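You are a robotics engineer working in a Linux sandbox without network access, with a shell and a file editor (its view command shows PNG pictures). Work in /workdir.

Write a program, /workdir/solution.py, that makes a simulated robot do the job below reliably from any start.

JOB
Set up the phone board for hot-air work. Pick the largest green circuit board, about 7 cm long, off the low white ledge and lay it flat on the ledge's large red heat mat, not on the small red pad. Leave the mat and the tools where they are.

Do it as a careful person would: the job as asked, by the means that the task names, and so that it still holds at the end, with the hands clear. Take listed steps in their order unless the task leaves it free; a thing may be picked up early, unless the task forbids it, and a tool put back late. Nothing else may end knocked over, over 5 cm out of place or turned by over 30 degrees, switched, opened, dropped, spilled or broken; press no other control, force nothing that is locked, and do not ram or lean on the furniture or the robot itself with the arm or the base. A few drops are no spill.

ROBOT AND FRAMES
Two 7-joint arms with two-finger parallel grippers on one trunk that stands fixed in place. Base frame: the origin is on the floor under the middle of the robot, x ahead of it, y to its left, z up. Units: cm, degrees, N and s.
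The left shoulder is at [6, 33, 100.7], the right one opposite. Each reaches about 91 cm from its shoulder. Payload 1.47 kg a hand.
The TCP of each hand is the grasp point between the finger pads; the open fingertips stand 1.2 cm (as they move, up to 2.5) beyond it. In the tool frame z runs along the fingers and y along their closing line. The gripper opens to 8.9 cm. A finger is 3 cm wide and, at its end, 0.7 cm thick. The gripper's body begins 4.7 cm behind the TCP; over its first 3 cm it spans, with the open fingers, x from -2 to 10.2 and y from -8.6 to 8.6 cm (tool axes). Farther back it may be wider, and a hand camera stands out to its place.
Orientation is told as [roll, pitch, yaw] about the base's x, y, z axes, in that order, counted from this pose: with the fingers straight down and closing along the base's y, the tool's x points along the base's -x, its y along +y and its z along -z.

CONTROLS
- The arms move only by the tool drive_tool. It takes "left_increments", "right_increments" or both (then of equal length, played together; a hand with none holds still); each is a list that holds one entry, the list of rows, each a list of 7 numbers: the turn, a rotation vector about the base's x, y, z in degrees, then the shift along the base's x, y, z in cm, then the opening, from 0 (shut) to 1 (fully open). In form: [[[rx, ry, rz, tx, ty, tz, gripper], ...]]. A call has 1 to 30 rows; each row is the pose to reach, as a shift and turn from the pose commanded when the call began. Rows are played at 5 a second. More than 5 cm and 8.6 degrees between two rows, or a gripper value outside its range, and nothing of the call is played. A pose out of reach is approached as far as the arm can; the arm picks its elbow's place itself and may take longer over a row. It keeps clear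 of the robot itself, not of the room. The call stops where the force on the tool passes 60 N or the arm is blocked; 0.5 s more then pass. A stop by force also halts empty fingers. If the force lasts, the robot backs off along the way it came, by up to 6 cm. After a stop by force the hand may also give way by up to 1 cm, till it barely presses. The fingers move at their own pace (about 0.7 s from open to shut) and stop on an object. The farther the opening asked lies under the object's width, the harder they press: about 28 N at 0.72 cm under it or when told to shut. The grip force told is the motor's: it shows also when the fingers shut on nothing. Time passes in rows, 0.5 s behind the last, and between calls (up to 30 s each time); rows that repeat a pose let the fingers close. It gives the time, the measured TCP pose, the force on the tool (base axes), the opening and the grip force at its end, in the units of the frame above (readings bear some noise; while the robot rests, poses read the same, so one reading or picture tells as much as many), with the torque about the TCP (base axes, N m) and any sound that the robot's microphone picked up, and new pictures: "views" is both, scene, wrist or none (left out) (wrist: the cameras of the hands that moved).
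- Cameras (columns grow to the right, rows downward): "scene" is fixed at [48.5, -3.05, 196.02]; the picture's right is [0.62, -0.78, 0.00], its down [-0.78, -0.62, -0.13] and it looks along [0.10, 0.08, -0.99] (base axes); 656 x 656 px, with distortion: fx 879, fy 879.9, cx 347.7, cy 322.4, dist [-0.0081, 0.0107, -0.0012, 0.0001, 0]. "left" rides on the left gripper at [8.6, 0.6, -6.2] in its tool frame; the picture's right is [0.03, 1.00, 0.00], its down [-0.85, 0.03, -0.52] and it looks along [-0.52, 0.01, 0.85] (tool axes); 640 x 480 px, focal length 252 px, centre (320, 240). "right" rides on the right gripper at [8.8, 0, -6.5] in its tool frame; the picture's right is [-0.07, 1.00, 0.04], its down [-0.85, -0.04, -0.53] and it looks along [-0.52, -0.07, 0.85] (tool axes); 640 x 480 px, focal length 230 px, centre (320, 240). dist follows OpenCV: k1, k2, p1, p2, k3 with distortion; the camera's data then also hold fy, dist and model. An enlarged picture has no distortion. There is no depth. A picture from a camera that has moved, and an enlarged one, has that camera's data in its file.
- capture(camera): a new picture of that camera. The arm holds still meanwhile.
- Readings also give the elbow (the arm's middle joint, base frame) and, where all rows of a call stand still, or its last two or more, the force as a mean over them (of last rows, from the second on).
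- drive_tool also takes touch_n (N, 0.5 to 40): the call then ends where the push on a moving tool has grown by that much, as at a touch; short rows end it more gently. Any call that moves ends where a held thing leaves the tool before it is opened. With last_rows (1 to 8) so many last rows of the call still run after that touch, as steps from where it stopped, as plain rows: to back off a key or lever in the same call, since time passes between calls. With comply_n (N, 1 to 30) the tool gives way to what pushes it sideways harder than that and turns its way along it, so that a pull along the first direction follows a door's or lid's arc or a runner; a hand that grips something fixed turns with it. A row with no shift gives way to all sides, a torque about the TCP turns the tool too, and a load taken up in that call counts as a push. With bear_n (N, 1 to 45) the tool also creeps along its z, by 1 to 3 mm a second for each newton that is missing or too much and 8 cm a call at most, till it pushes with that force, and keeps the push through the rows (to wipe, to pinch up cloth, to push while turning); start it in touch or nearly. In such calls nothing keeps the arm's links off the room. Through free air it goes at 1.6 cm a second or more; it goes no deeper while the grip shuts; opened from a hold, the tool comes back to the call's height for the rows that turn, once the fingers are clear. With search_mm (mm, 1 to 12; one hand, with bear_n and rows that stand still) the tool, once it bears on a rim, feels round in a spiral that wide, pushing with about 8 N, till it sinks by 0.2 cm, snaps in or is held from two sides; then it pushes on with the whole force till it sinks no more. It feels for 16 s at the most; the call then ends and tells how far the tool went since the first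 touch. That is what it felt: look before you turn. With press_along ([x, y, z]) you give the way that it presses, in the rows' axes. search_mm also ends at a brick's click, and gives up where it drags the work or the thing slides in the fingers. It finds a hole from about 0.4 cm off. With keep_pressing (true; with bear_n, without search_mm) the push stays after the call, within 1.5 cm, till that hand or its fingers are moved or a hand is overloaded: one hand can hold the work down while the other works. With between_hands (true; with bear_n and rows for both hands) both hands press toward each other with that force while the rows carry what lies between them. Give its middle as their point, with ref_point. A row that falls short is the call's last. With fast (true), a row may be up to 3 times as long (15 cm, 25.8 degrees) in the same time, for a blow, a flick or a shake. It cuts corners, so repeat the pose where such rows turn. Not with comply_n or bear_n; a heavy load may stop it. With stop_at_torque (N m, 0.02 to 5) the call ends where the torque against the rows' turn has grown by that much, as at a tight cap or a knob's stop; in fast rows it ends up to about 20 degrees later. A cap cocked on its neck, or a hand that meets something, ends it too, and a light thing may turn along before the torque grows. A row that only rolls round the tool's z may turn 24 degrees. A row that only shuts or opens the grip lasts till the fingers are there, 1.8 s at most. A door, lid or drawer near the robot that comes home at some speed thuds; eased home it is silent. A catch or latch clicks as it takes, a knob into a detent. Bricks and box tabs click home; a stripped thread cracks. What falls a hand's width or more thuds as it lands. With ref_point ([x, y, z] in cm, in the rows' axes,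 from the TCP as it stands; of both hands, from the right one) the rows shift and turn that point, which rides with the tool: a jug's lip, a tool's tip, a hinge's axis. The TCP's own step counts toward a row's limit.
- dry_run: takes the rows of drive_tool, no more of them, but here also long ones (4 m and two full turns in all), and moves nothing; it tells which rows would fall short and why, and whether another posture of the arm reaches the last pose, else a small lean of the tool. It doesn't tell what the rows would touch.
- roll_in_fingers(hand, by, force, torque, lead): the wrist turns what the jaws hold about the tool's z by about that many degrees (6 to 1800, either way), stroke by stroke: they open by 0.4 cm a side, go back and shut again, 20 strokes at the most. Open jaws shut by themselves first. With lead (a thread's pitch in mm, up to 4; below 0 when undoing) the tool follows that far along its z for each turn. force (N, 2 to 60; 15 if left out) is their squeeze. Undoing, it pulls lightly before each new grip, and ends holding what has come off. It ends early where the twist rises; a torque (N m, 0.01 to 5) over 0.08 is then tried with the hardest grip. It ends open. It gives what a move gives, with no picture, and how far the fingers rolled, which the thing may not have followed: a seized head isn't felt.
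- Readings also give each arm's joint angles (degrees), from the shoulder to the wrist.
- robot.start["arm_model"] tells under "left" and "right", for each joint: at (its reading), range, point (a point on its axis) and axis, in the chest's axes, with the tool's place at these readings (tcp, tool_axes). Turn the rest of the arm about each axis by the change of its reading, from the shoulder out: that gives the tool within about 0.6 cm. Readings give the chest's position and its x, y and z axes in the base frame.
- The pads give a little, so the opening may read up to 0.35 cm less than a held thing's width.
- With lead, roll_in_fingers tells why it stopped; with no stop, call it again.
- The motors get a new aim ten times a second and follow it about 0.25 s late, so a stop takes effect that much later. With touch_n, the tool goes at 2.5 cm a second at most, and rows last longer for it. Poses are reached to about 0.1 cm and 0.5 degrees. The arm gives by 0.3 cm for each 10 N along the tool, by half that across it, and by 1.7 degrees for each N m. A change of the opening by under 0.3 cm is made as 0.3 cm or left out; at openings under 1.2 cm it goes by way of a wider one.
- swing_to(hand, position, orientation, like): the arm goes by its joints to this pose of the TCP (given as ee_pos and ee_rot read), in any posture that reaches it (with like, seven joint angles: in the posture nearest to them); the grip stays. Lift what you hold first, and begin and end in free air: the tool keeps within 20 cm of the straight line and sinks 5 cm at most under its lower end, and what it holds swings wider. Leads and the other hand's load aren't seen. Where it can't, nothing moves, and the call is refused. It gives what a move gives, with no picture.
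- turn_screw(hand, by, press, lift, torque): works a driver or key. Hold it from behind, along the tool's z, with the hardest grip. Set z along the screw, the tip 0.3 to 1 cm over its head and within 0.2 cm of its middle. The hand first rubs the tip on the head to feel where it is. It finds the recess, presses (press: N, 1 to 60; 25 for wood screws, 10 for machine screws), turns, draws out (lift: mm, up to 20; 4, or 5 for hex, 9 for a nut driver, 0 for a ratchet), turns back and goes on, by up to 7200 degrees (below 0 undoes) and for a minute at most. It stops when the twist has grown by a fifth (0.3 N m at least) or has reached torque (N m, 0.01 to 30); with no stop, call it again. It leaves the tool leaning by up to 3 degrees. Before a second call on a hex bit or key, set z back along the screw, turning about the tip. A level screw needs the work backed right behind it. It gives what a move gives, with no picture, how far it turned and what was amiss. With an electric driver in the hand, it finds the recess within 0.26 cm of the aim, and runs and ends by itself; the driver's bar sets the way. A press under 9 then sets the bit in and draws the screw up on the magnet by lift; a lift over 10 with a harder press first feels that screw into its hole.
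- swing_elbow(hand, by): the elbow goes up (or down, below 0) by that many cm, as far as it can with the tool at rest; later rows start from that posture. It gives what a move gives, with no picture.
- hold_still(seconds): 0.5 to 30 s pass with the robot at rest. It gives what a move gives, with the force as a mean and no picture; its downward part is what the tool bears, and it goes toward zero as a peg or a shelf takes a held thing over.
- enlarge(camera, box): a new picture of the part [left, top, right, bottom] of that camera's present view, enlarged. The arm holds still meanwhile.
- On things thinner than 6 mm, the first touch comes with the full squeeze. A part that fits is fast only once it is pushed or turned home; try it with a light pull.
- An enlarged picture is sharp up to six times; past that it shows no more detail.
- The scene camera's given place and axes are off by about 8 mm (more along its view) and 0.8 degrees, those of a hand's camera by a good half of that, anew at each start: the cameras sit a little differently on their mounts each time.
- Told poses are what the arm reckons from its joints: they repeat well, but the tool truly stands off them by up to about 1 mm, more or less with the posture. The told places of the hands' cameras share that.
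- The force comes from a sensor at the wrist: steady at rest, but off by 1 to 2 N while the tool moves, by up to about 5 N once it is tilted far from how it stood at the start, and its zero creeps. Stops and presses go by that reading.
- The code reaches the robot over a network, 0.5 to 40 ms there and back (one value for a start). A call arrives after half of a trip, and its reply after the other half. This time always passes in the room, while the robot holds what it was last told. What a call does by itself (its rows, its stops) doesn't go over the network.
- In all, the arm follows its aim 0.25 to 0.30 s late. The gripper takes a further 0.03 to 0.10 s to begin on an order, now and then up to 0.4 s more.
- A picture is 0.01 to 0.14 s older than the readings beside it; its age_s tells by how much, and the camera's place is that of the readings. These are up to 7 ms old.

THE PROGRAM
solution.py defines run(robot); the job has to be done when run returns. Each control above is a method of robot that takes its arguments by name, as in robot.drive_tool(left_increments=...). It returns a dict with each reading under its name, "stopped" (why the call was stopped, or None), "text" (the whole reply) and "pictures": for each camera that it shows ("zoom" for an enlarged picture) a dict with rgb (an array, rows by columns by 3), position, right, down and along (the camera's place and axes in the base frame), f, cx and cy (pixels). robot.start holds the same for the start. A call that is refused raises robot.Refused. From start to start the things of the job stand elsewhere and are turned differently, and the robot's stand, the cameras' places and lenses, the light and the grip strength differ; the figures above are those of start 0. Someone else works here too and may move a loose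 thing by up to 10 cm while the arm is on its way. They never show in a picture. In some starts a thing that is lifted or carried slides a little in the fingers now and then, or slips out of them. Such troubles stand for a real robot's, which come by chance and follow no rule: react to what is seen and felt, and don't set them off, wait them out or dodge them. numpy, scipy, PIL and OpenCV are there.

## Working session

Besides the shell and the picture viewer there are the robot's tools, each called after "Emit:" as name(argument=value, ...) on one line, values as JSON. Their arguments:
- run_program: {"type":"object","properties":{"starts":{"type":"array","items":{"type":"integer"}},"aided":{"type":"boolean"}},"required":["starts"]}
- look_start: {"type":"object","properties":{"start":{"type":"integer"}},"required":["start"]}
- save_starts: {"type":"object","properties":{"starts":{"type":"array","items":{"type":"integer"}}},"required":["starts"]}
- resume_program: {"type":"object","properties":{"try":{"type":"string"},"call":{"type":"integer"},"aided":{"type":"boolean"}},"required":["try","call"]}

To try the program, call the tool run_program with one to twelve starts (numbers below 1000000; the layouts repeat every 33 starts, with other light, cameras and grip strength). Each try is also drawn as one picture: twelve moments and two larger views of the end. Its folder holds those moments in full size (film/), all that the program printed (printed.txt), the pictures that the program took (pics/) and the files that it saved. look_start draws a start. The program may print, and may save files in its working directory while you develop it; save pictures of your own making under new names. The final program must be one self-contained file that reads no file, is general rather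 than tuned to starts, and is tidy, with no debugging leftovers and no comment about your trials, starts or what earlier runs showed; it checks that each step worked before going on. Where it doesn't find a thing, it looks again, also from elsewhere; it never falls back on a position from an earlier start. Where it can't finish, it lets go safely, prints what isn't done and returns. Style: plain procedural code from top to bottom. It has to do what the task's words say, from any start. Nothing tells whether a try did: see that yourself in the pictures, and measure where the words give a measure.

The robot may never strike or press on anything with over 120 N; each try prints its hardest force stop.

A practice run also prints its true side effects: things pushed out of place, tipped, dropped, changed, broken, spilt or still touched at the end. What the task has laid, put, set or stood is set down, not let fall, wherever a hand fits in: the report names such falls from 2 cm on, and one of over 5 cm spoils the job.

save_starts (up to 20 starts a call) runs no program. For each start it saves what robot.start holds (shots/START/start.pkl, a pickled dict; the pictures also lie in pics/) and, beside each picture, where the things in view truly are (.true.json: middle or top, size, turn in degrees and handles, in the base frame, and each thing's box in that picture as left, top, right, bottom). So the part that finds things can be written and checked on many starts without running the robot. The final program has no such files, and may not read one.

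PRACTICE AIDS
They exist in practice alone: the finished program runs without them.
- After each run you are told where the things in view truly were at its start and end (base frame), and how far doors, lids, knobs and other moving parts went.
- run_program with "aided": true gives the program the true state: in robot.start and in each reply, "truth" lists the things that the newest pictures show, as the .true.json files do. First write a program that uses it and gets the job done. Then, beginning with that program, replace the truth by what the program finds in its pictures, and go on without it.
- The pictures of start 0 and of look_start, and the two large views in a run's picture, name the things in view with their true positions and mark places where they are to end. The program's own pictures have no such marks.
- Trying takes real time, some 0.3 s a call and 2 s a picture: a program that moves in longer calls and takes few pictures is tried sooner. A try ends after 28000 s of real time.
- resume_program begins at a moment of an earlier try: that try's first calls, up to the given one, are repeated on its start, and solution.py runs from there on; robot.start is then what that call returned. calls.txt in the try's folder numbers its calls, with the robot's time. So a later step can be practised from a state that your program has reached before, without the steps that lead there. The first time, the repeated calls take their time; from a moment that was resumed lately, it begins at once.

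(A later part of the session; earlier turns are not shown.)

```bash
cd /workdir && ls && ls src && wc -l src/*.py && cat build.sh && cat src/1*.py src/2*.py
```

```text
base.py
build.sh
dbg.py
dev.py
e.py
ed.py
exp.py
exp10.py
exp11.py
exp12.py
exp13.py
exp14.py
exp2.py
exp3.py
exp4.py
exp5.py
exp6.py
exp7.py
exp8.py
exp9.py
expbase.py
g1.py
m1.png
m2.png
mont.py
pics
pl.py
runs
shots
sol.py
solution.py
src
src_bak16
src_bak32
start0
summ.py
t1.py
t10.py
t11.py
t2.py
t3.py
t4.py
t5.py
t6.py
t7.py
t8.py
t9.py
tab.py
trace.py
1_head.py
2_motion.py
3_see.py
4_map.py
5_plan.py
6_act.py
  150 src/1_head.py
   79 src/2_motion.py
  144 src/3_see.py
  231 src/4_map.py
  141 src/5_plan.py
  284 src/6_act.py
 1029 total
cd /workdir; cat src/[1-6]*.py > sol.py; if [ "$1" = final ]; then cp sol.py solution.py; else cat sol.py trace.py $1 > solution.py; fi; python -m pyflakes sol.py 2>/dev/null; python -c "import sol"
"""Lay the largest circuit board of the white ledge flat on the large red heat mat.

The board's rim is too thin to hold. So the hand leans, bears on the board's margins
with the low corners of its pads, and pinches the raised shield frames between them.

A hand's stance is (a, b, height, heading, lean, roll): where those corners are, which
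way the fingers point over the ledge, how far they lean from upright, and how far the
hand is rolled about them. In the ledge's frame a runs in from the front edge, b along
it to the left, and the height counts from its top. The board's place is (a, b, height,
yaw, pitch, roll). Lengths are in cm, angles in degrees, forces in N.
"""
from types import SimpleNamespace

import cv2
import numpy as np
from scipy import ndimage, optimize
from scipy.spatial.transform import Rotation

HANDS = ("left", "right")
OTHER = {"left": "right", "right": "left"}
SIDE = {"left": 1, "right": -1}

FINGERS_DOWN = np.diag([-1.0, 1.0, -1.0])
FULL_OPEN = 8.89
CORNER = np.array([-1.5, 0.0, 2.40])  # the pads' low corners in a pinch, tool axes
ARM_REACH = 64.9                      # shoulder to wrist
WRIST_BACK, WRIST_ASIDE = 24.7, 7.6   # the wrist from the TCP
UPPER_HAND = [((7.3, 11.3), (-1.7, 1.7), (-10.3, -6.7)), ((-5.9, -3.4), (-2.5, 2.5), (-12.8, -8.8)),
              ((-4.0, 4.0), (-5.3, 5.3), (-30.0, -8.0))]

LEDGE_GUESS = (55.0, 0.0, 72.5)       # only aims the first look; the ledge is then measured
BENCH_LIP = (3.0, 5.5)                # underside and top of the bench over the ledge
JUT_HEIGHT, GEAR_HEIGHT = 6.5, 17.0   # tops of what lies on the bench's edge and stands behind it
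PAD_HEIGHT, TOOL_HEIGHT = 0.7, 2.0    # tops of what lies on the ledge
SHIELDS = np.array([-0.8, 0.15, 0])   # the middle of the frames where they are widest, board axes
FACE_HEIGHT = 0.35                    # of the parts on the board
BOARD_OUTLINE = np.array([(-3.35, 2.15), (3.35, 2.15), (3.35, -0.3), (2.5, -0.5),
                          (2.5, -2.15), (-2.8, -2.15), (-2.8, -0.6), (-3.35, 0.0)])

SKIM, HOVER, TRAVEL = 0.8, 2.8, 7.0   # heights of the fingers
LANE = 6.5                            # how far in from the front edge the hands go along the ledge
STRADDLE, LANDING = 5.6, 4.0          # openings: round the board, and round its frames
SQUEEZE, NEARLY_SHUT = 2.7, 1.4       # openings: to hold the frames, and to press on them
MAT_MARGIN = 4.0                      # of the board's middle from the mat's edges

CELL = 0.25                           # the map of the ledge
DEEP, ALONG = np.arange(-4, 32, CELL), np.arange(-80, 80, CELL)
UNSEEN, WHITE, RED, THING = range(4)


class GiveUp(Exception):
    """The job can't go on."""


# ---------------------------------------------------------------- geometry

def about_z(degrees):
    return Rotation.from_euler("z", degrees, degrees=True).as_matrix()


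def wrap(degrees):
    return (degrees + 180.0) % 360.0 - 180.0


def tip_beyond(opening):
    """How far the fingertips stand beyond the TCP: they swing on 5.5 cm links."""
    return np.sqrt(5.5 ** 2 - (opening / 2 - 0.9) ** 2) - 3.0


def to_base(job, points):
    return np.asarray(points, float) @ about_z(job.turn).T + job.origin


def to_ledge(job, points):
    return (np.asarray(points, float) - job.origin) @ about_z(job.turn)


def hand_axes(heading, lean, roll):
    """Tool axes of a leaning hand; unless it is rolled, its camera is on the high side."""
    return Rotation.from_euler("ZYZ", [heading + 180, lean, roll], degrees=True).as_matrix() @ FINGERS_DOWN


def hand_angles(axes):
    heading, lean, roll = Rotation.from_matrix(axes @ FINGERS_DOWN).as_euler("ZYZ", degrees=True)
    return wrap(heading - 180), lean, roll


def board_axes(board):
    return Rotation.from_euler("ZYX", board[3:], degrees=True).as_matrix()


def levelled(board):
    return board * [1, 1, 0, 1, 0, 0]


def propped(board):
    """Whether the board is tilted or held up by something under it."""
    return np.hypot(*board[4:]) > 4 or board[2] > 0.7


def moved_with(stance, board, place):
    """The stance that goes with the board when that comes to another place."""
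    turn = board_axes(place) @ board_axes(board).T
    return np.array([*(place[:3] + turn @ (stance - board)[:3]), *hand_angles(turn @ hand_axes(*stance[3:]))])


def tool_pose(job, hand):
    turn = Rotation.from_euler("xyz", job.read[hand + "_ee_rot"], degrees=True)
    return np.array(job.read[hand + "_ee_pos"]), turn.as_matrix() @ FINGERS_DOWN


def stance_pose(job, stance):
    axes = about_z(job.turn) @ hand_axes(*stance[3:])
    return to_base(job, stance[:3]) - axes @ CORNER, axes


def stance_now(job, hand):
    place, axes = tool_pose(job, hand)
    return np.array([*to_ledge(job, place + axes @ CORNER), *hand_angles(about_z(-job.turn) @ axes)])


def raised(stance, height):
    return stance + np.array([0, 0, height, 0, 0, 0])


def drawn_back(stance):
    """The stance from which the fingers come in along their own length."""
    along = hand_axes(*stance[3:])[:, 2]
    return raised(stance, SKIM) + [*(along / along[2] * (HOVER - SKIM)), 0, 0, 0]


def shoulder(job, hand):
    point = np.array(job.read["arm_model"][hand]["point"][0])
    return to_ledge(job, job.read["chest position"] + point @ np.array(job.read["chest axes"]))


def bearing(job, hand, a, b):
    """The heading that points straight away from the hand's shoulder."""
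    root = shoulder(job, hand)
    return np.degrees(np.arctan2(b - root[1], a - root[0]))


def spare_reach(job, hand, points, angles):
    """How much farther the arm could stretch, with the pads' corners at these points."""
    axes = hand_axes(*angles)
    span = np.asarray(points) - axes @ (CORNER + [0, 0, WRIST_BACK]) - shoulder(job, hand)
    across = np.linalg.norm(span @ axes[:, :2], axis=-1)
    return ARM_REACH - np.hypot(span @ axes[:, 2], across - WRIST_ASIDE)



# ---------------------------------------------------------------- motion

def increments(hand, rows):
    rows = [[float(v) for v in row[:6]] + [float(np.clip(row[6] / FULL_OPEN, 0, 1))] for row in rows]
    return {hand + "_increments": [rows]}


def drive(job, hand, rows, **options):
    """Play rows, their opening in cm, with one hand; gives why they were stopped, or None."""
    job.read.update(job.robot.drive_tool(**increments(hand, rows), **options))
    job.opening[hand] = rows[-1][6]
    return job.read["stopped"]


def row_to(job, hand, stance):
    place, axes = tool_pose(job, hand)
    goal, goal_axes = stance_pose(job, stance)
    return [*Rotation.from_matrix(goal_axes @ axes.T).as_rotvec(degrees=True), *(goal - place), job.opening[hand]]


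def move(job, hand, stances, step=3.0, **options):
    """Go through these stances in straight lines; gives why it was stopped, or None."""
    path = [stance_now(job, hand)]
    for stance in stances:
        change = stance - path[-1]
        count = max(np.linalg.norm(change[:3]), abs(change[3:]).sum() / 2.5, 0.01) / step
        path += list(np.linspace(path[-1], stance, int(np.ceil(count)) + 1)[1:])
    for first in range(1, len(path), 29):
        rows = [row_to(job, hand, stance) for stance in path[first:first + 29]]
        stopped = drive(job, hand, rows + rows[-1:], **options)
        if stopped:
            return stopped
    return None


def can_follow(job, hand, stances):
    """Whether the arm, from its present posture, gets through these stances."""
    legs = zip([stance_now(job, hand)] + stances, stances)
    rows = [row_to(job, hand, stance) for leg in legs for stance in np.linspace(*leg, 4)[1:]]
    return hand + " hand would fall short" not in job.robot.dry_run(**increments(hand, rows))


def free_way(job, hand, goal):
    """An empty hand's way to a stance: over the tools and in front of the bench."""
    start = stance_now(job, hand)
    if np.linalg.norm((goal - start) / [2, 2, 2, 10, 10, 10]) < 1:
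        return [goal]
    return [np.array([min(end[0], LANE), end[1], max(end[2], TRAVEL), *end[3:]]) for end in (start, goal)] + [goal]


def travel(job, hand, goal, opening):
    """Take an empty hand to a stance; gives whether it got there."""
    job.opening[hand] = opening
    move(job, hand, free_way(job, hand, goal))
    return np.linalg.norm((goal - stance_now(job, hand)) / [1, 1, 1, 5, 5, 5]) < 1


def holds(job, hand):
    return (job.opening[hand] == SQUEEZE and job.read[hand + "_grasp_force"] > 5
            and SQUEEZE + 0.15 < job.read[hand + "_gripper_width"] < 4.6)


def ready_hand(job, hand):
    """Swing a hand, high over the ledge, to mid-range wrist joints with its camera outward."""
    place = to_ledge(job, tool_pose(job, hand)[0])
    for back, aside, height in ((0, 0, 24), (0, 8, 28), (8, 0, 28), (8, 14, 32), (-6, 0, 32)):
        a, b = place[0] - back, place[1] + SIDE[hand] * aside
        goal, axes = stance_pose(job, [a, b, height, bearing(job, hand, a, b), 10, 0])
        angles = Rotation.from_matrix(axes @ FINGERS_DOWN).as_euler("xyz", degrees=True)
        try:
            job.read.update(job.robot.swing_to(hand=hand, position=goal.tolist(), orientation=angles.tolist(),
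                                               like=[*job.read[hand + "_joint angles"][:4], 0, 50, 0]))
        except job.robot.Refused:
            continue
        if not job.read["stopped"]:
            return
    raise GiveUp("the %s hand can't turn its camera to the ledge" % hand)
```

```bash
cd /workdir && cat src/3*.py src/4*.py
```

```text
# ---------------------------------------------------------------- pictures

def project(picture, points):
    """Pixels of base frame points; what lies behind the camera falls outside."""
    ray = points - picture["position"]
    depth = np.maximum(ray @ picture["along"], 1e-3)
    x = np.clip(ray @ picture["right"] / depth, -3, 3)
    y = np.clip(ray @ picture["down"] / depth, -3, 3)
    k1, k2, p1, p2, k3 = picture.get("dist", np.zeros(5))
    r = np.minimum(x * x + y * y, 1.0)
    gain = 1 + r * (k1 + r * (k2 + r * k3))
    column = x * gain + 2 * p1 * x * y + p2 * (r + 2 * x * x)
    row = y * gain + p1 * (r + 2 * y * y) + 2 * p2 * x * y
    return np.stack([picture["f"] * column + picture["cx"] - 0.5,
                     picture.get("fy", picture["f"]) * row + picture["cy"] - 0.5], -1)


def sample(image, pixels):
    return cv2.remap(image.astype(np.float32), pixels.astype(np.float32), None, cv2.INTER_LINEAR)


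def shot_of(job, hand, picture):
    """A hand camera's picture, with how that hand stood and what of it was in the way."""
    place, axes = tool_pose(job, hand)
    boxes = hand_boxes(job.read[hand + "_gripper_width"])
    if holds(job, hand):
        boxes.append(((-6.0, 3.0), (-2.6, 2.6), (0.0, 2.0)))
    solids = [place + box_points(*box, 2.0) @ axes.T for box in boxes]
    return dict(picture, hand=hand, tcp=place, axes=axes, solids=solids)


def scene_shot(job, picture):
    """The fixed camera's picture, with the arms that were in the way."""
    solids = []
    for hand in HANDS:
        place, axes = tool_pose(job, hand)
        joints = np.array([to_base(job, shoulder(job, hand)), job.read[hand + "_elbow"],
                           place - WRIST_BACK * axes[:, 2], place])
        corners = joints[:, None] + box_points(*[(-7, 7)] * 3, 14)
        solids += [np.vstack(link) for link in zip(corners, corners[1:])]
    return dict(picture, solids=solids)


def take_shot(job, hand):
    return shot_of(job, hand, job.robot.capture(camera=hand)["pictures"][hand])


def camera_offset(shots):
    """How far a hand camera truly sits from its told place, from where it sees its fingers."""
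    y, z = FULL_OPEN / 2, tip_beyond(FULL_OPEN)
    edges = [((1.6, y + 0.68, z - 0.6), (1.6, y + 0.68, z - 2.2), (0, 1, 0)),
             ((1.1, y, z - 0.15), (-1.1, y, z - 0.15), (0, -1, 0)),
             ((-1.5, y, z - 0.6), (-1.5, y, z - 3.0), (0, -1, 0)),
             ((1.5, y + 0.15, z - 0.08), (1.5, y + 0.55, z - 0.08), (0.7, 0, 0.7))]
    outside, inside = (np.vstack([(np.linspace(p, q, 8) + off * np.array(normal)) * [1, side, 1]
                                  for p, q, normal in edges for side in (1, -1)])
                       for off in (0.08, -0.08))
    offset = np.zeros(3)
    for step, count in ((0.1, 14), (0.02, 5)):
        trials = offset + step * (np.indices((2 * count + 1,) * 3).reshape(3, -1).T - count)
        contrast = 0
        for shot in shots:
            light = np.log(cv2.GaussianBlur(shot["rgb"].max(2).astype(np.float32), (0, 0), 0.7) + 60)
            for sign, points in ((1, outside), (-1, inside)):
                points = shot["tcp"] + (points - trials[:, None]) @ shot["axes"].T
                contrast = contrast + sign * sample(light, project(shot, points)).mean(1)
        offset = trials[np.argmax(contrast)]
    return offset


def box_points(x, y, z, spacing):
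    """A lattice of points through the box with these extents."""
    lines = [np.linspace(low, high, int(np.ceil(abs(high - low) / spacing)) + 1) for low, high in (x, y, z)]
    return np.stack(np.meshgrid(*lines), -1).reshape(-1, 3)


def hand_boxes(opening):
    """The gripper as boxes in tool axes: its body, then each side's finger and links."""
    y, z = opening / 2, tip_beyond(opening)
    half = [((-1.6, 1.6), (y, y + 0.7), (z - 4.2, z)),
            ((-0.9, 0.9), (y, y + 1.6), (z - 4.7, z - 1.0)),
            ((-1.4, 1.4), (y, y + 2.4), (z - 5.6, z - 4.2)),
            ((-1.4, 1.4), (2.0, y + 3.5), (z - 6.6, z - 5.6)),
            ((-1.0, 1.0), (2.0, 5.7 + 0.7 * y), (-8.5, z - 6.6))]
    boxes = [((-2.4, 2.4), (-5.3, 5.3), (-8.0, -4.7))]
    return boxes + [(xs, (side * ys[0], side * ys[1]), zs) for xs, ys, zs in half for side in (1, -1)]


def unhidden(shot):
    """The part of a picture that the robot leaves open."""
    clear = np.ones(shot["rgb"].shape[:2], np.uint8)
    for solid in shot["solids"]:
        cv2.fillConvexPoly(clear, cv2.convexHull(np.round(project(shot, solid)).astype(np.int32)), 0)
    return cv2.erode(clear, np.ones((7, 7), np.uint8))


def top_view(job, shot, points):
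    """The colours that a picture shows at a grid of ledge points, and where it shows any."""
    if "hand" in shot:
        shot = dict(shot, position=shot["position"] + shot["axes"] @ job.offset[shot["hand"]])
    pixels = project(shot, to_base(job, points))
    return sample(shot["rgb"], pixels), sample(unhidden(shot), pixels) > 0.99


def grid(a, b, height=0.0):
    return np.stack(np.broadcast_arrays(a[:, None], b[None, :], height), -1)


def pale(colour, seen):
    """Where a top view is white, whatever the light's strength and cast."""
    least, most = colour.min(-1), colour.max(-1)
    plain = seen & (least > 0.68 * most)
    if not plain.any():
        return plain
    return plain & (least > 0.55 * np.percentile(least[plain], 90))


# ---------------------------------------------------------------- the ledge

def fit_front_edge(job, shots, turns, shift, cell):
    """Set the ledge's frame on the line where the white top begins, seen from the robot."""
    reach = shift + 14 + 32 * np.sin(np.radians(turns.max()))
    wide = 34 + (shift + 14) * np.sin(np.radians(turns.max())) * 2
    points = grid(np.arange(-reach, reach, cell), np.arange(-wide, wide, 0.5))
    views = [top_view(job, shot, points) for shot in shots]
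    weight = sum(seen for _, seen in views).ravel()
    white = sum(pale(*view) for view in views).ravel()
    flat = to_base(job, points).reshape(-1, 3)
    distance = np.linalg.norm(job.origin[:2])
    lines = distance + np.arange(-shift, shift, cell)
    bins = distance + np.arange(-shift - 14, shift + 14, cell)
    beyond = bins[:-1] + cell / 2 - lines[:, None]
    edge = np.sign(beyond) * cell * ((abs(beyond) < 4 * cell) / (4 * cell) + (abs(beyond) < 12) / 12)
    best = (-1.0, 0.0, 0.0)
    for turn in job.turn + turns:
        a, b = (flat @ about_z(turn))[:, :2].T
        near = abs(b) < 32
        share = np.histogram(a, bins, weights=white * near)[0] / (np.histogram(a, bins, weights=weight * near)[0] + 60)
        score = edge @ share
        best = max(best, (score.max(), turn, lines[score.argmax()]))
    job.turn = best[1]
    job.origin = about_z(job.turn) @ [best[2], 0, job.origin[2]]



def fit_height(job, pairs):
    """Set the ledge's frame at the height where pictures from two places agree."""
    def mismatch(height):
        points = grid(np.arange(2, 12, CELL), ALONG, height)
        errors = []
        for pair in pairs:
            (one, seen_one), (two, seen_two) = (top_view(job, shot, points) for shot in pair)
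            both = seen_one & seen_two & (pale(one, seen_one) | pale(two, seen_two))
            errors += [abs(np.log((one[both] + 20) / (two[both] + 20))).sum(-1), [3.0]]
        return np.concatenate(errors).mean()

    for reach, step in ((6.0, 0.6), (0.6, 0.1)):
        job.origin[2] += min(np.arange(-reach, reach, step), key=mismatch)


def reddish(colour, seen):
    """Where a top view is strongly red, once the light's cast is taken out."""
    white = pale(colour, seen)
    colour = colour / (np.median(colour[white], axis=0) if white.any() else 200.0)
    return seen & (colour[..., 0] > 1.8 * colour[..., 1:].max(-1) + 0.02)


def darkness(colour, seen, cell):
    """From 0 on bare ground to 1 on dark things. Stains are bright in red, and shadows are wide."""
    light, white, red = colour[..., 0] * seen, pale(colour, seen), reddish(colour, seen)
    if white.any() and red.any():
        light[red] = np.minimum(light[red] / np.median(light[red]), 1) * np.median(light[white])
    window = np.ones((int(1.5 / cell) | 1, int(12 / cell) | 1))
    ground = cv2.dilate(cv2.GaussianBlur(light, (0, 0), 0.2 / cell), window)
    ground = cv2.erode(np.where(seen, ground, np.float32(255)), window)
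    return np.clip((0.8 - light / (ground + 1)) / 0.3, 0, 1) * (seen & ~red)


def disc(radius, cell=CELL):
    return cv2.getStructuringElement(cv2.MORPH_ELLIPSE, (2 * round(radius / cell) + 1,) * 2)


def closed(mask, radius):
    return cv2.morphologyEx(np.uint8(mask), cv2.MORPH_CLOSE, disc(radius)) > 0


def patches(mask, least):
    """The connected parts of a mask from this size on, the largest first."""
    labels, _ = ndimage.label(mask)
    sizes = np.bincount(labels.ravel())[1:] * CELL ** mask.ndim
    return [labels == k + 1 for k in np.argsort(-sizes) if sizes[k] >= least]


def fit_bounds(job, shots):
    """Find the ledge's two ends, the bench's edge over it, and what juts out from the bench."""
    def share(test, points, axis=()):
        views = [top_view(job, shot, points) for shot in shots]
        return sum(test(*view) for view in views).sum(axis) / (sum(seen for _, seen in views).sum(axis) + 0.01)

    ground = share(lambda *view: pale(*view) | reddish(*view), grid(np.arange(1, 14, CELL), ALONG), 0)
    runs = patches(ndimage.binary_closing(ground > 0.6, np.ones(round(9 / CELL))), 30)
    if not runs:
        raise GiveUp("the ledge isn't in sight")
    job.ends = ALONG[runs[0]][[0, -1]]

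    along = np.arange(*job.ends, CELL)
    deep = np.arange(10, 24, 0.1)
    white = share(pale, grid(deep, along, np.mean(BENCH_LIP)), 1)
    job.bench = deep[np.argmax(ndimage.gaussian_filter1d(white, 7, order=2))]

    deep = job.bench - np.arange(-1.75, 4.5, CELL)
    dark = share(lambda *view: view[1] & ~pale(*view) & ~reddish(*view), grid(deep, ALONG, JUT_HEIGHT - 0.5))
    dark = ndimage.uniform_filter(dark, (5, 13)) > 0.5
    jut = ndimage.grey_closing(np.cumprod(dark, 0).sum(0) * CELL - 1.75, round(5 / CELL))
    jut = ndimage.grey_opening(jut, round(7 / CELL))
    job.brow = job.bench - ndimage.maximum_filter1d(np.maximum(jut, 0), round(2 / CELL))


def ledge_view(job, shot, points):
    """A top view without what is off the ledge or hidden by the bench."""
    colour, seen = top_view(job, shot, points)
    seen &= (points[..., 0] > 0.2) & (points[..., 1] > job.ends[0] + 0.3) & (points[..., 1] < job.ends[1] - 0.3)
    eye = to_ledge(job, shot["position"])
    for height in (*BENCH_LIP, JUT_HEIGHT):
        a, b, _ = np.moveaxis(points + (eye - points) * height / eye[2], -1, 0)
        seen &= a + 0.4 < (job.bench if height == BENCH_LIP[0] else np.interp(b, ALONG, job.brow))
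    return colour, seen


def under_board(board, margin):
    """The map's cells under the board and round it."""
    local = (grid(DEEP, ALONG) - [*board[:2], 0]) @ about_z(board[3])
    return (abs(local[..., :2]) < BOARD_OUTLINE.max(0) + margin).all(-1)


def mapped(job, shots):
    """The map with what these pictures show entered in it, each cell from the steepest view of it."""
    ground, points = job.ground.copy(), grid(DEEP, ALONG)
    least_slant = np.full(ground.shape, 2.0)
    for shot in shots:
        colour, seen = ledge_view(job, shot, points)
        thing = (darkness(colour, seen, CELL) > 0.6) | (colour[..., 2] > 1.5 * colour[..., 0])
        eye = to_ledge(job, shot["position"])
        slant = np.linalg.norm(points - eye, axis=-1) / eye[2]
        better = seen & (slant < least_slant) & (points[..., 0] < job.bench)
        ground[better] = np.select([thing, reddish(colour, seen)], [THING, RED], WHITE)[better]
        least_slant[better] = slant[better]
    return ground


def value_at(field, points):
    index = np.round((points[..., :2] - [DEEP[0], ALONG[0]]) / CELL).astype(int)
    return field[np.clip(index[..., 0], 0, len(DEEP) - 1), np.clip(index[..., 1], 0, len(ALONG) - 1)]


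def distance_to(mask):
    mask = np.broadcast_to(mask, (len(DEEP), len(ALONG)))
    return np.minimum(cv2.distanceTransform(np.uint8(~mask), cv2.DIST_L2, 5), 1000) * CELL


def read_map(job, by_touch=False):
    """Tell the mat, the largest red patch, from bare ledge and obstacles, but for those left to the touch."""
    reds = patches(job.ground == RED, 10)
    if not reds or reds[0].sum() * CELL ** 2 < 110:
        raise GiveUp("the large red mat isn't in sight")
    red = np.any(reds, 0)
    things = closed((job.ground == THING) | closed(red, 1.0) & ~red & (job.ground != UNSEEN), 0.5)
    things = np.any([np.zeros_like(red)] + patches(things, 2.5), 0)
    sheet = np.zeros(red.shape, np.uint8)
    cv2.fillConvexPoly(sheet, cv2.convexHull(cv2.findNonZero(np.uint8(reds[0]))), 1)
    job.mat_depth, job.mat_middle = distance_to(sheet == 0), grid(DEEP, ALONG)[sheet > 0].mean(0)
    job.mat_room = distance_to(~closed(reds[0], 0.5) | things)
    job.bare_room = distance_to(things | red | (job.ground == UNSEEN))
    job.from_things, job.from_red = distance_to(things), distance_to(red)
    deep = DEEP[:, None]
    job.obstacles = [(distance_to(things & np.logical_not(by_touch)), 0, TOOL_HEIGHT),
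                     (distance_to(red & ~reds[0]), 0, PAD_HEIGHT),
                     (distance_to(deep > job.bench), *BENCH_LIP),
                     (distance_to((deep > job.brow) & (job.brow < job.bench)), BENCH_LIP[1], JUT_HEIGHT),
                     (distance_to(ALONG > job.ends[1] + 10), -100, 100),
                     (distance_to(deep > job.bench + 2.5), BENCH_LIP[1], GEAR_HEIGHT)]


# ---------------------------------------------------------------- the board

def outline_mask(outline, yaw, cell, reach=5.5):
    """An outline, turned and drawn about the middle of a square of cells."""
    half = round(reach / cell)
    mask = np.zeros((4 * (2 * half + 1),) * 2, np.uint8)
    corners = outline @ about_z(yaw)[:2, :2].T / cell + half
    cv2.fillPoly(mask, [np.round(4 * corners[:, ::-1] + 1.5).astype(np.int32)], 1)
    return cv2.resize(mask.astype(np.float32), None, fx=0.25, fy=0.25, interpolation=cv2.INTER_AREA)


def match_board(job, shot, deep, along, yaws):
    """Where a dark, finely patterned patch of the board's outline best stands on bare ground."""
    cell = deep[1] - deep[0]
    points = grid(deep, along, 0.2)
    colour, seen = ledge_view(job, shot, points)
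    covers_mat = seen & ~reddish(colour, seen) & (value_at(job.mat_depth, points) > 0.7)
    solid = cv2.morphologyEx(np.maximum(darkness(colour, seen, cell), covers_mat), cv2.MORPH_CLOSE, disc(0.3, cell))
    light = np.log(colour[..., 1] + 20)
    pattern = cv2.dilate(cv2.morphologyEx(light, cv2.MORPH_TOPHAT, disc(0.45, cell)), disc(0.6, cell))
    tint = cv2.GaussianBlur(colour, (0, 0), 0.1 / cell) + 20
    grey = np.clip(4 * tint.min(-1) / tint.max(-1) - 1.8, 0, 1)
    like = solid * grey * (0.3 + 0.7 * np.clip(pattern / 0.35, 0, 1))
    centre = np.array([shot["cx"], shot["cy"]])
    framed = (abs(project(shot, to_base(job, points)) - centre) < centre - 25).all(-1)

    def mean(value, kernel):
        return cv2.filter2D(np.float32(value * seen), -1, kernel / kernel.sum(), borderType=cv2.BORDER_CONSTANT)

    best = (-np.inf, None)
    for yaw in yaws:
        inside = outline_mask(BOARD_OUTLINE, yaw, cell)
        ring = cv2.dilate(inside, disc(0.6, cell)) - inside
        inside += inside - cv2.erode(inside, disc(0.6, cell))
        score = mean(like, inside) / (0.75 * mean(1, inside) + 0.25) - mean(solid, ring) / (mean(1, ring) + 0.05)
        score[~framed] = -1
        i, j = np.unravel_index(score.argmax(), score.shape)
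        if score[i, j] > best[0]:
            best = (score[i, j], np.array([deep[i], along[j], 0, wrap(yaw), 0, 0]))
    return best


def board_in(job, shot):
    """How well a picture shows the board's outline, and the board's place if it lies flat."""
    _, board = match_board(job, shot, np.arange(-1, 30, 0.15), np.arange(*job.ends, 0.15), range(0, 360, 12))
    near = np.arange(-8, 8, 0.075)
    return match_board(job, shot, board[0] + near, board[1] + near, board[3] + np.arange(-10.5, 11, 1.5))


def marks_in(job, shot):
    """The small marks that show on the ledge below the camera: where they seem to be, and how they look."""
    cell, b = 0.035, to_ledge(job, shot["position"])[1]
    points = grid(np.arange(-1, 22, cell), np.arange(b - 16, b + 16, cell), FACE_HEIGHT)
    colour, seen = ledge_view(job, shot, points)
    grey = np.uint8(60 * np.log(colour.mean(-1) / 8 + 1))
    keys, looks = cv2.SIFT_create(contrastThreshold=0.02).detectAndCompute(grey, np.uint8(seen))
    if not keys:
        return np.zeros((0, 3)), np.zeros((0, 128), np.float32)
    return points[0, 0] + cell * np.array([(key.pt[1], key.pt[0], 0) for key in keys]), looks


def learn_face(job, shot, board):
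    """Keep the marks on the flat board, to know it again wherever it may come to lie."""
    points, looks = marks_in(job, shot)
    local = (points - board[:3]) @ board_axes(board)
    on_board = (abs(local[:, :2]) < BOARD_OUTLINE.max(0) - 0.25).all(1)
    job.face = local[on_board], looks[on_board]


def face_in(job, shot):
    """The board's place from the marks on its face, with its tilt if many of them show; or None."""
    points, looks = marks_in(job, shot)
    nearest = cv2.BFMatcher().knnMatch(job.face[1], looks, 2) if len(looks) > 1 else []
    pairs = np.array([(one.queryIdx, one.trainIdx) for one, two in nearest if one.distance < 0.85 * two.distance])
    if len(pairs) < 12:
        return None
    local, points = job.face[0][pairs[:, 0]], points[pairs[:, 1]]
    likeness, agree = cv2.estimateAffinePartial2D(local[:, :2].copy(), points[:, :2].copy(), ransacReprojThreshold=0.5)
    if agree.sum() < 12 or not 0.8 < np.hypot(*likeness[:, 0]) < 1.25:
        return None
    eye = to_ledge(job, shot["position"] + shot["axes"] @ job.offset[shot["hand"]])

    def errors(board):
        rays = board[:3] + local @ board_axes(board).T - eye
        return (eye + rays * (FACE_HEIGHT - eye[2]) / rays[:, 2:] - points)[agree.ravel() > 0, :2].ravel()

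    flat = np.array([*likeness[:, 2], 0, np.degrees(np.arctan2(likeness[1, 0], likeness[0, 0])), 0, 0])
    if agree.sum() < 25:
        return flat
    board = optimize.least_squares(errors, flat, loss="cauchy", f_scale=0.05, x_scale=[1, 1, 1, 20, 20, 20]).x
    return board if propped(board) else levelled(board)
```

```bash
cd /workdir && cat src/5*.py src/6*.py
```

```text
# ---------------------------------------------------------------- choosing stances

def ledge_spots(job):
    return grid(np.arange(3, job.bench - 2, 1.0), np.arange(*job.ends, 1.0)).reshape(-1, 3)


def board_points(spots, yaw):
    """Points all over a board that lies at each of these spots."""
    x, y = BOARD_OUTLINE.max(0)
    return spots[..., None, :] + box_points((-x, x), (-y, y), (0, 0), 1.0) @ about_z(yaw).T


def leeway(job, hand, spots, angles, opening, limit=1.5):
    """What a hand at each spot has to spare in reach, wrist turn and room, up to a limit."""
    spare = spare_reach(job, hand, spots, angles)
    twist = abs(wrap(angles[0] + angles[2] - bearing(job, hand, spots[:, 0], spots[:, 1])))
    least = np.min([(spare - 2.2) / 3, np.maximum((44 - spare) / 8, 0.1), (130 - twist) / 30], 0)
    least = np.minimum(least, np.minimum(limit, (115 - abs(angles[0])) / 15))
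    parts = [box_points(*box, 1.2) for box in hand_boxes(opening)] + [box_points(*box, 4.0) for box in UPPER_HAND]
    possible = least > 0
    points = spots[possible, None] + (np.vstack(parts) - CORNER) @ hand_axes(*angles).T
    for distance, low, high in job.obstacles:
        gap = np.maximum(np.maximum(low - SKIM - points[..., 2], points[..., 2] - high), 0)
        least[possible] = np.minimum(least[possible], np.hypot(value_at(distance, points), gap).min(-1) - 0.5)
    return least


def handiest(job, place):
    """The hands, the one that has this place at the easier distance first."""
    return sorted(HANDS, key=lambda hand: abs(np.linalg.norm(place[:2] - shoulder(job, hand)[:2]) - 58))


def best_of(spots, angles, spare, merit):
    """The best of the spots with something to spare, as a list of at most one (score, stance)."""
    score = np.where(spare > 0, spare + merit, -np.inf)
    return [(score.max(), np.array([*spots[score.argmax()], *angles]))] if (spare > 0).any() else []


def ranked(options):
    return [option[1] for option in sorted(options, key=lambda option: -option[0])[:12]]


def look_stances(job, hand, eye, leans):
    """Stances that bring the hand's camera to this place, or as near to it as the arm allows."""
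    eyes = eye + np.arange(0, 0.5, 0.03)[:, None] * (shoulder(job, hand) - eye) * [1, 1, 0]
    options = []
    for lean in leans:
        for heading in range(-75, 76, 15):
            angles = (heading, lean, 0)
            spots = eyes - hand_axes(*angles) @ ([8.7, 0.0, -6.3] - CORNER)
            merit = -0.5 * np.linalg.norm(eyes - eye, axis=1) - 0.01 * abs(heading) - 0.02 * abs(lean - leans[0])
            options += best_of(spots, angles, leeway(job, hand, spots, angles, FULL_OPEN), merit)
    return ranked(options)


def pinch_leeway(job, hand, spots, angles, opening, limit):
    """The leeway for a pinch at each spot and for the hover before it."""
    hovers = spots + drawn_back(np.array([0, 0, 0, *angles]))[:3]
    return leeway(job, hand, hovers, angles, STRADDLE, leeway(job, hand, spots, angles, opening, limit))


def pinch_stances(job, hand, board, opening):
    """Stances with the pads on either side of the shield frames."""
    shifts = np.array([0, -0.4, 0.4, -0.8])
    spots = board[:3] + (SHIELDS + shifts[:, None] * [1, 0, 0]) @ board_axes(board).T
    options = []
    for heading in (0, 180):
        for lean in (25, 30, 35, 40):
            angles = hand_angles(board_axes(board) @ hand_axes(heading, lean, 0))
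            spare = pinch_leeway(job, hand, spots, angles, opening, 0.6)
            options += best_of(spots, angles, spare, -0.3 * abs(shifts) - 0.02 * abs(lean - 30))
    return ranked(options)


def laying_stances(job, hand, pinch, board):
    """Stances that lay the board well inside the mat or, from the far hand, where the near one gets it."""
    places = ledge_spots(job)
    options = []
    for heading in range(-90, 91, 10):
        angles = (heading, pinch[4], 0)
        spots = places + about_z(heading - pinch[3]) @ [*(pinch[:2] - board[:2]), 0]
        if hand == job.near_hand:
            room = value_at(job.mat_room, board_points(places, heading)).min(-1) - 0.8
            spare = np.minimum(np.minimum(room, value_at(job.mat_depth, places) - MAT_MARGIN), 1.0)
            merit = -0.25 * np.linalg.norm(places - job.mat_middle, axis=1)
        else:
            room = value_at(job.bare_room, board_points(places, heading)).min(-1) - 1.0
            spare = pinch_leeway(job, job.near_hand, spots, (heading, 30, 0), STRADDLE, np.minimum(room, 1.8)) - 0.3
            merit = -0.02 * np.linalg.norm(spots - pinch[:3], axis=1)
        spare = pinch_leeway(job, hand, spots, angles, STRADDLE, spare)
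        options += best_of(spots, angles, spare, merit - 0.002 * abs(heading - pinch[3]) - 0.003 * abs(heading))
    return ranked(options)


def taken_along(board, start, goal):
    """Where the level board will lie once the hand has taken it from one stance to another."""
    turn = goal[3] - start[3]
    return np.array([*(goal[:2] + about_z(turn)[:2, :2] @ (board - start)[:2]), 0, board[3] + turn, 0, 0])


def carrying_way(job, start, goal):
    """The held board's way: over the ledge throughout, and only as high as the tools demand."""
    ends = [stance * [1, 1, 0, 1, 1, 1] for stance in (start, goal)]
    lane = [np.array([LANE, *end[1:]]) for end in ends if np.linalg.norm(goal[:2] - start[:2]) > 8]
    way = [ends[0], *lane, ends[1]]
    by_tool = [value_at(job.from_things, np.linspace(*leg, 50)).min() < 5.5 for leg in zip(way, way[1:])]
    return [raised(stance, SKIM + (TOOL_HEIGHT if before or after else PAD_HEIGHT))
            for stance, before, after in zip(way, [False] + by_tool, by_tool + [False])]


def slide_shift(job, board):
    """A short shift that pushes nothing and takes the board to where it can be pinched, or None."""
    middle, shifts = np.array([*board[:2], 0]), box_points((-12, 4.5), (-4.5, 4.5), (0, 0), 0.75)
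    swept = board_points(middle + np.linspace(0, shifts, 12), board[3])
    steps_up = [red for red in patches(job.ground == RED, 10) if red[under_board(board, 0)].mean() < 0.1]
    pushed = value_at(np.any([job.from_things == 0] + steps_up, 0) & ~under_board(board, 0.4), swept).mean((0, 2))
    room = value_at(distance_to((job.from_things == 0) | (job.ground == UNSEEN)), swept[-1]).min(-1) - 0.3
    spots = middle + shifts + about_z(board[3]) @ SHIELDS
    spare = np.max([pinch_leeway(job, hand, spots, (wrap(board[3] + half), 30, 0), LANDING, np.minimum(room, 1.2))
                    for hand in HANDS for half in (0, 180)], 0)
    level = value_at(np.maximum(job.mat_room, job.bare_room), swept[-1]).min(-1) > 0.6
    length = np.linalg.norm(shifts, axis=1)
    options = best_of(shifts, (), spare * (length > 1) * (pushed < 0.015), 0.3 * level - 0.2 * length - 40 * pushed)
    return options[0][1] if options else None


def slide_stances(job, hand, board, shift):
    """Stances with the nearly shut fingers on the board's top, near its middle and off any tool under it."""
    local = box_points((-3.0, 3.0), (-1.8, 1.8), (0, 0), 0.4)
    spots = board[:3] + (local + [0, 0, 0.2]) @ board_axes(board).T
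    merit = 0.6 * np.minimum(value_at(job.from_things, spots), 2.0) - 0.5 * np.linalg.norm(local, axis=1)
    options = []
    for heading in range(-60, 61, 15):
        for lean in (35, 45, 55):
            angles = (heading, lean, 0)
            spare = leeway(job, hand, spots, angles, NEARLY_SHUT, 0.4)
            spare = leeway(job, hand, spots + shift, angles, NEARLY_SHUT, spare)
            options += best_of(spots, angles, spare, merit - 0.002 * abs(heading) - 0.005 * abs(lean - 45))
    return ranked(options)


# ---------------------------------------------------------------- looking

def make_room(job, hand, places):
    """Take the other hand out of this arm's way to these places."""
    idle = OTHER[hand]
    swept = np.vstack([np.linspace(shoulder(job, hand)[:2], place[:2], 20) for place in places])
    now = stance_now(job, idle)
    if np.linalg.norm(swept - now[:2], axis=1).min() > 30 and now[2] > TRAVEL:
        return
    options = []
    for heading in range(-80, 81, 10):
        spots = shoulder(job, idle) * [1, 1, 0] + np.outer([44, 50, 56, 62], about_z(heading)[:, 0]) + [0, 0, 20]
        apart = np.linalg.norm(swept - spots[:, None, :2], axis=-1).min(1)
        merit = 0.3 * np.minimum(apart, 36) - 0.02 * np.linalg.norm(spots - now[:3], axis=1)
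        options += best_of(spots, (heading, 10, 0), leeway(job, idle, spots, (heading, 10, 0), FULL_OPEN), merit)
    go_to_first(job, idle, ranked(options))


def go_to_first(job, hand, stances):
    """Take an empty hand to the first of these stances that it gets to; gives whether there was one."""
    return any(can_follow(job, hand, free_way(job, hand, stance)) and travel(job, hand, stance, FULL_OPEN)
               for stance in stances)


def spot_board(job, shots):
    """The board as these pictures show it, or None; the map is brought up to date round it."""
    board = face_in(job, shots[-1]) if job.face else None
    if board is None:
        score, board = max((board_in(job, shot) for shot in shots), key=lambda found: found[0])
        if score < 0.45:
            return None
    job.ground = np.where(under_board(board, 1.0), job.ground, mapped(job, shots))
    read_map(job)
    return board


def survey(job, height):
    """Measure and map the ledge from two places with each hand; gives the board if it shows."""
    job.turn, job.origin = 0.0, np.array(LEDGE_GUESS)
    fit_front_edge(job, job.overview, np.arange(-70.0, 71, 2), 30, 0.5)
    pairs = []
    for hand in HANDS:
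        pair = []
        for b in (12, 29):
            eye = np.array([8, SIDE[hand] * b, height])
            make_room(job, hand, [eye])
            go_to_first(job, hand, look_stances(job, hand, eye, (20, 10, 30, 40)))
            pair.append(take_shot(job, hand))
        job.overview += pair
        job.offset[hand] = camera_offset([shot for shot in job.overview if shot.get("hand") == hand])
        pairs.append(pair)
    shots = pairs[0] + pairs[1]
    fit_height(job, pairs)
    fit_front_edge(job, shots, np.arange(-6, 6.1, 0.25), 5, 0.2)
    fit_bounds(job, shots)
    job.ground = np.full((len(DEEP), len(ALONG)), UNSEEN)
    job.ground = mapped(job, shots)
    read_map(job)
    job.near_hand = min(HANDS, key=lambda hand: np.linalg.norm(job.mat_middle - shoulder(job, hand)))
    board = spot_board(job, shots)
    if board is not None:
        job.ground[under_board(board, 1.0) & (job.ground == THING)] = WHITE
        read_map(job)
    return board


def search(job, near):
    """Look for the board from above and, lower down, under the bench; nearest to this b first."""
    for b in [near] + sorted(np.linspace(job.ends[0] + 10, job.ends[1] - 14, 4), key=lambda b: abs(b - near)):
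        for a, height, leans in ((7, 24, (20, 10, 30, 40)), (-5, 17, (55, 45, 35))):
            eye = np.array([a, min(b, job.ends[1] - 10), height])
            hand = handiest(job, eye)[0]
            make_room(job, hand, [eye])
            go_to_first(job, hand, look_stances(job, hand, eye, leans))
            board = spot_board(job, [take_shot(job, hand)])
            if board is not None:
                return board
    raise GiveUp("the board isn't to be seen on the ledge")


def lies_on_mat(job, board, room=0.2):
    """Whether the board is flat, well inside the mat's edges and this far from any tool."""
    points = board_points(board[:3], board[3])
    return (not propped(board) and value_at(job.mat_depth, board[:3]) > MAT_MARGIN - 0.3
            and value_at(job.mat_depth, points).min() > 0 and value_at(job.from_things, points).min() > room)


# ---------------------------------------------------------------- handling the board

def touch_down(job, hand):
    """Lower the hand till it touches; gives whether it did."""
    stance = stance_now(job, hand)
    return bool(move(job, hand, [raised(stance, -min(stance[2] + 1.2, 5))], step=0.2, touch_n=3))


def come_down(job, hand, stance):
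    """Bring the fingers in from their hover and down to a touch; gives whether nothing was in the way."""
    return not move(job, hand, [raised(stance, SKIM)], step=0.5, touch_n=5) and touch_down(job, hand)


def draw_back(job, hand):
    stance = stance_now(job, hand)
    move(job, hand, [raised(stance, SKIM), drawn_back(stance)], step=0.7)


def let_go(job, hand):
    """Set down what the hand holds and open it. A second touch frees a board that clings to a pad."""
    held, width = holds(job, hand), job.read[hand + "_gripper_width"]
    if held:
        touch_down(job, hand)
    drive(job, hand, [[0] * 6 + [STRADDLE if held else max(LANDING, width + 0.3)]] * 4)
    if held:
        touch_down(job, hand)
    draw_back(job, hand)


def look_back(job, hand):
    """The board as the hand that has just left it sees it; if it still hangs on a finger, it is set down first."""
    for _ in range(4):
        board = spot_board(job, [take_shot(job, hand)])
        if board is None or board[2] < TOOL_HEIGHT + 0.3:
            return board
        touch_down(job, hand)
        let_go(job, hand)
    raise GiveUp("the board clings to the fingers")


def pinch(job, hand):
    """Bear on the board, so that the pads can't ride over its frames, and close in steps; gives whether it is held."""
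    width = job.opening[hand]
    for _ in range(4):
        steps = np.linspace(width, SQUEEZE, int((width - SQUEEZE) / 0.32) + 1)
        rows = [[0] * 6 + [opening] for opening in [width] * 3 + list(np.repeat(steps, 2)) + [SQUEEZE] * 4]
        if not drive(job, hand, rows, bear_n=15, press_along=[0, 0, -1]):
            break
        width = np.clip(job.read[hand + "_gripper_width"] - 0.32, SQUEEZE, STRADDLE)
    return holds(job, hand)


def carry(job, hand, way):
    """Lift the held board and take it through these stances; gives whether it is still held at their end."""
    lift = stance_now(job, hand)
    lift[2] = way[0][2]
    return all(not move(job, hand, part, step) and holds(job, hand) for part, step in (([lift], 0.5), (way, 2.5)))


def first_way(job, hand, start, board):
    """The best way to lay the board from this stance that the arm can follow, or None."""
    ways = (carrying_way(job, start, goal) for goal in laying_stances(job, hand, start, board))
    return next((way for way in ways if can_follow(job, hand, [start, *way, raised(way[-1], -way[-1][2])])), None)


def pick_and_lay(job, hand, stance, opening, board):
    """From a hover over the board: pinch it, carry it, look at the place again and set it down."""
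    level = moved_with(stance, board, levelled(board))
    way = first_way(job, hand, level, board)
    if way is None:
        return
    job.opening[hand] = opening
    if come_down(job, hand, stance) and pinch(job, hand) and carry(job, hand, way) and hand == job.near_hand:
        job.ground = mapped(job, [take_shot(job, hand)])
        read_map(job)
        board = taken_along(board, level, way[-1])
        way = not lies_on_mat(job, board, 0.8) and first_way(job, hand, way[-1], board)
        if way:
            carry(job, hand, way)
    let_go(job, hand)


def slide(job, hand, stance, shift, board):
    """From a hover over the board: bear on its top and draw it along."""
    if come_down(job, hand, stance) or propped(board):
        for part in [shift / 2] * 2:
            shifts = np.linspace(0, about_z(job.turn) @ part, min(int(np.linalg.norm(part) / 0.3) + 2, 27))
            rows = [[0, 0, 0, *step, job.opening[hand]] for step in [shifts[0]] * 2 + list(shifts)]
            if drive(job, hand, rows, bear_n=4, press_along=[0, 0, -1]):
                break
    draw_back(job, hand)


def hover_at(job, hand, stances, opening, places):
    """Hover before the first of these stances that the arm gets to; gives that stance, or None."""
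    if stances:
        make_room(job, hand, places + stances[:1])
    for stance in stances:
        way = free_way(job, hand, drawn_back(stance)) + [stance]
        if can_follow(job, hand, way) and travel(job, hand, drawn_back(stance), opening):
            return stance
    return None


def hover_to_pinch(job, board, opening, first_hand):
    """Bring a hand over the board to pinch it; gives the hand, its stance and no shift, or None."""
    for hand in (first_hand, OTHER[first_hand]):
        stances = pinch_stances(job, hand, board, opening)
        goals = laying_stances(job, hand, stances[0], board) if stances else []
        stance = hover_at(job, hand, stances, STRADDLE, goals[:1]) if goals else None
        if stance is not None:
            return hand, stance, None
    return None


def hover_to_slide(job, board):
    """Bring a hand over the board to slide it; gives the hand, its stance and the shift, or None."""
    shift = slide_shift(job, board)
    for hand in handiest(job, board) if shift is not None else ():
        stance = hover_at(job, hand, slide_stances(job, hand, board, shift), NEARLY_SHUT, [])
        if stance is not None:
            return hand, stance, shift
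    return None


# ---------------------------------------------------------------- the job

def get_bearings(job):
    """Turn both hands' cameras to the ledge and survey it, from higher up if need be; gives the board if it shows."""
    pictures = job.robot.start["pictures"]
    job.overview = [scene_shot(job, pictures["scene"])] + [shot_of(job, hand, pictures[hand]) for hand in HANDS]
    for hand in HANDS:
        ready_hand(job, hand)
    try:
        return survey(job, 26)
    except GiveUp:
        job.overview.append(scene_shot(job, job.robot.capture(camera="scene")["pictures"]["scene"]))
        return survey(job, 36)


def lay_board_on_mat(job, board):
    """Look, act and look again, until the board is seen on the mat with the hand clear of it."""
    misses, last_b = 0, 0.0
    for _ in range(40):
        if board is None:
            board = search(job, last_b)
        last_b = board[1]
        if lies_on_mat(job, board):
            eye = np.array([LANE, min(last_b, job.ends[1] - 10), 28])
            go_to_first(job, job.near_hand, look_stances(job, job.near_hand, eye, (20, 10, 30, 40)))
            board = spot_board(job, [take_shot(job, job.near_hand)])
            if board is not None and lies_on_mat(job, board):
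                return
            continue

        read_map(job, by_touch=under_board(board, 3.0 if propped(board) or misses > 1 else 0.4))
        opening = STRADDLE if misses % 4 == 1 else LANDING
        first_hand = handiest(job, board)[0] if misses > 1 else job.near_hand
        plan = misses % 4 < 3 and hover_to_pinch(job, board, opening, first_hand) or hover_to_slide(job, board)
        if plan is None:
            if misses >= 8:
                raise GiveUp("neither hand gets at the board where it lies")
            board, misses = None, misses + 1
            continue
        hand, stance, shift = plan
        shot = take_shot(job, hand)
        aimed_at, board = board, spot_board(job, [shot])
        if board is None and shift is not None:
            board = aimed_at
        if board is None or (abs(wrap(board - aimed_at)) > [0.6, 0.6, 1.0, 7, 9, 9]).any():
            continue

        if shift is None:
            if not job.face:
                learn_face(job, shot, board)
            pick_and_lay(job, hand, moved_with(stance, aimed_at, board), opening, board)
        else:
            slide(job, hand, stance, shift, board)
        board, last_b = look_back(job, hand), stance_now(job, hand)[1]
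        moved = board is None or np.linalg.norm((board - aimed_at)[:2]) > 1.5
        misses = 0 if moved else misses + 1
    raise GiveUp("the board kept slipping from the fingers")


def run(robot):
    job = SimpleNamespace(robot=robot, read=dict(robot.start), turn=0.0, origin=np.array(LEDGE_GUESS),
                          offset={hand: np.zeros(3) for hand in HANDS}, opening=dict.fromkeys(HANDS, FULL_OPEN),
                          obstacles=[], face=None)
    try:
        lay_board_on_mat(job, get_bearings(job))
        print("The board lies flat on the large red mat.")
    except (GiveUp, robot.Refused) as reason:
        print("Not done: the board isn't laid on the mat, because %s." % reason)
        for hand in HANDS:
            if to_ledge(job, tool_pose(job, hand)[0])[2] < TRAVEL:
                let_go(job, hand)
```

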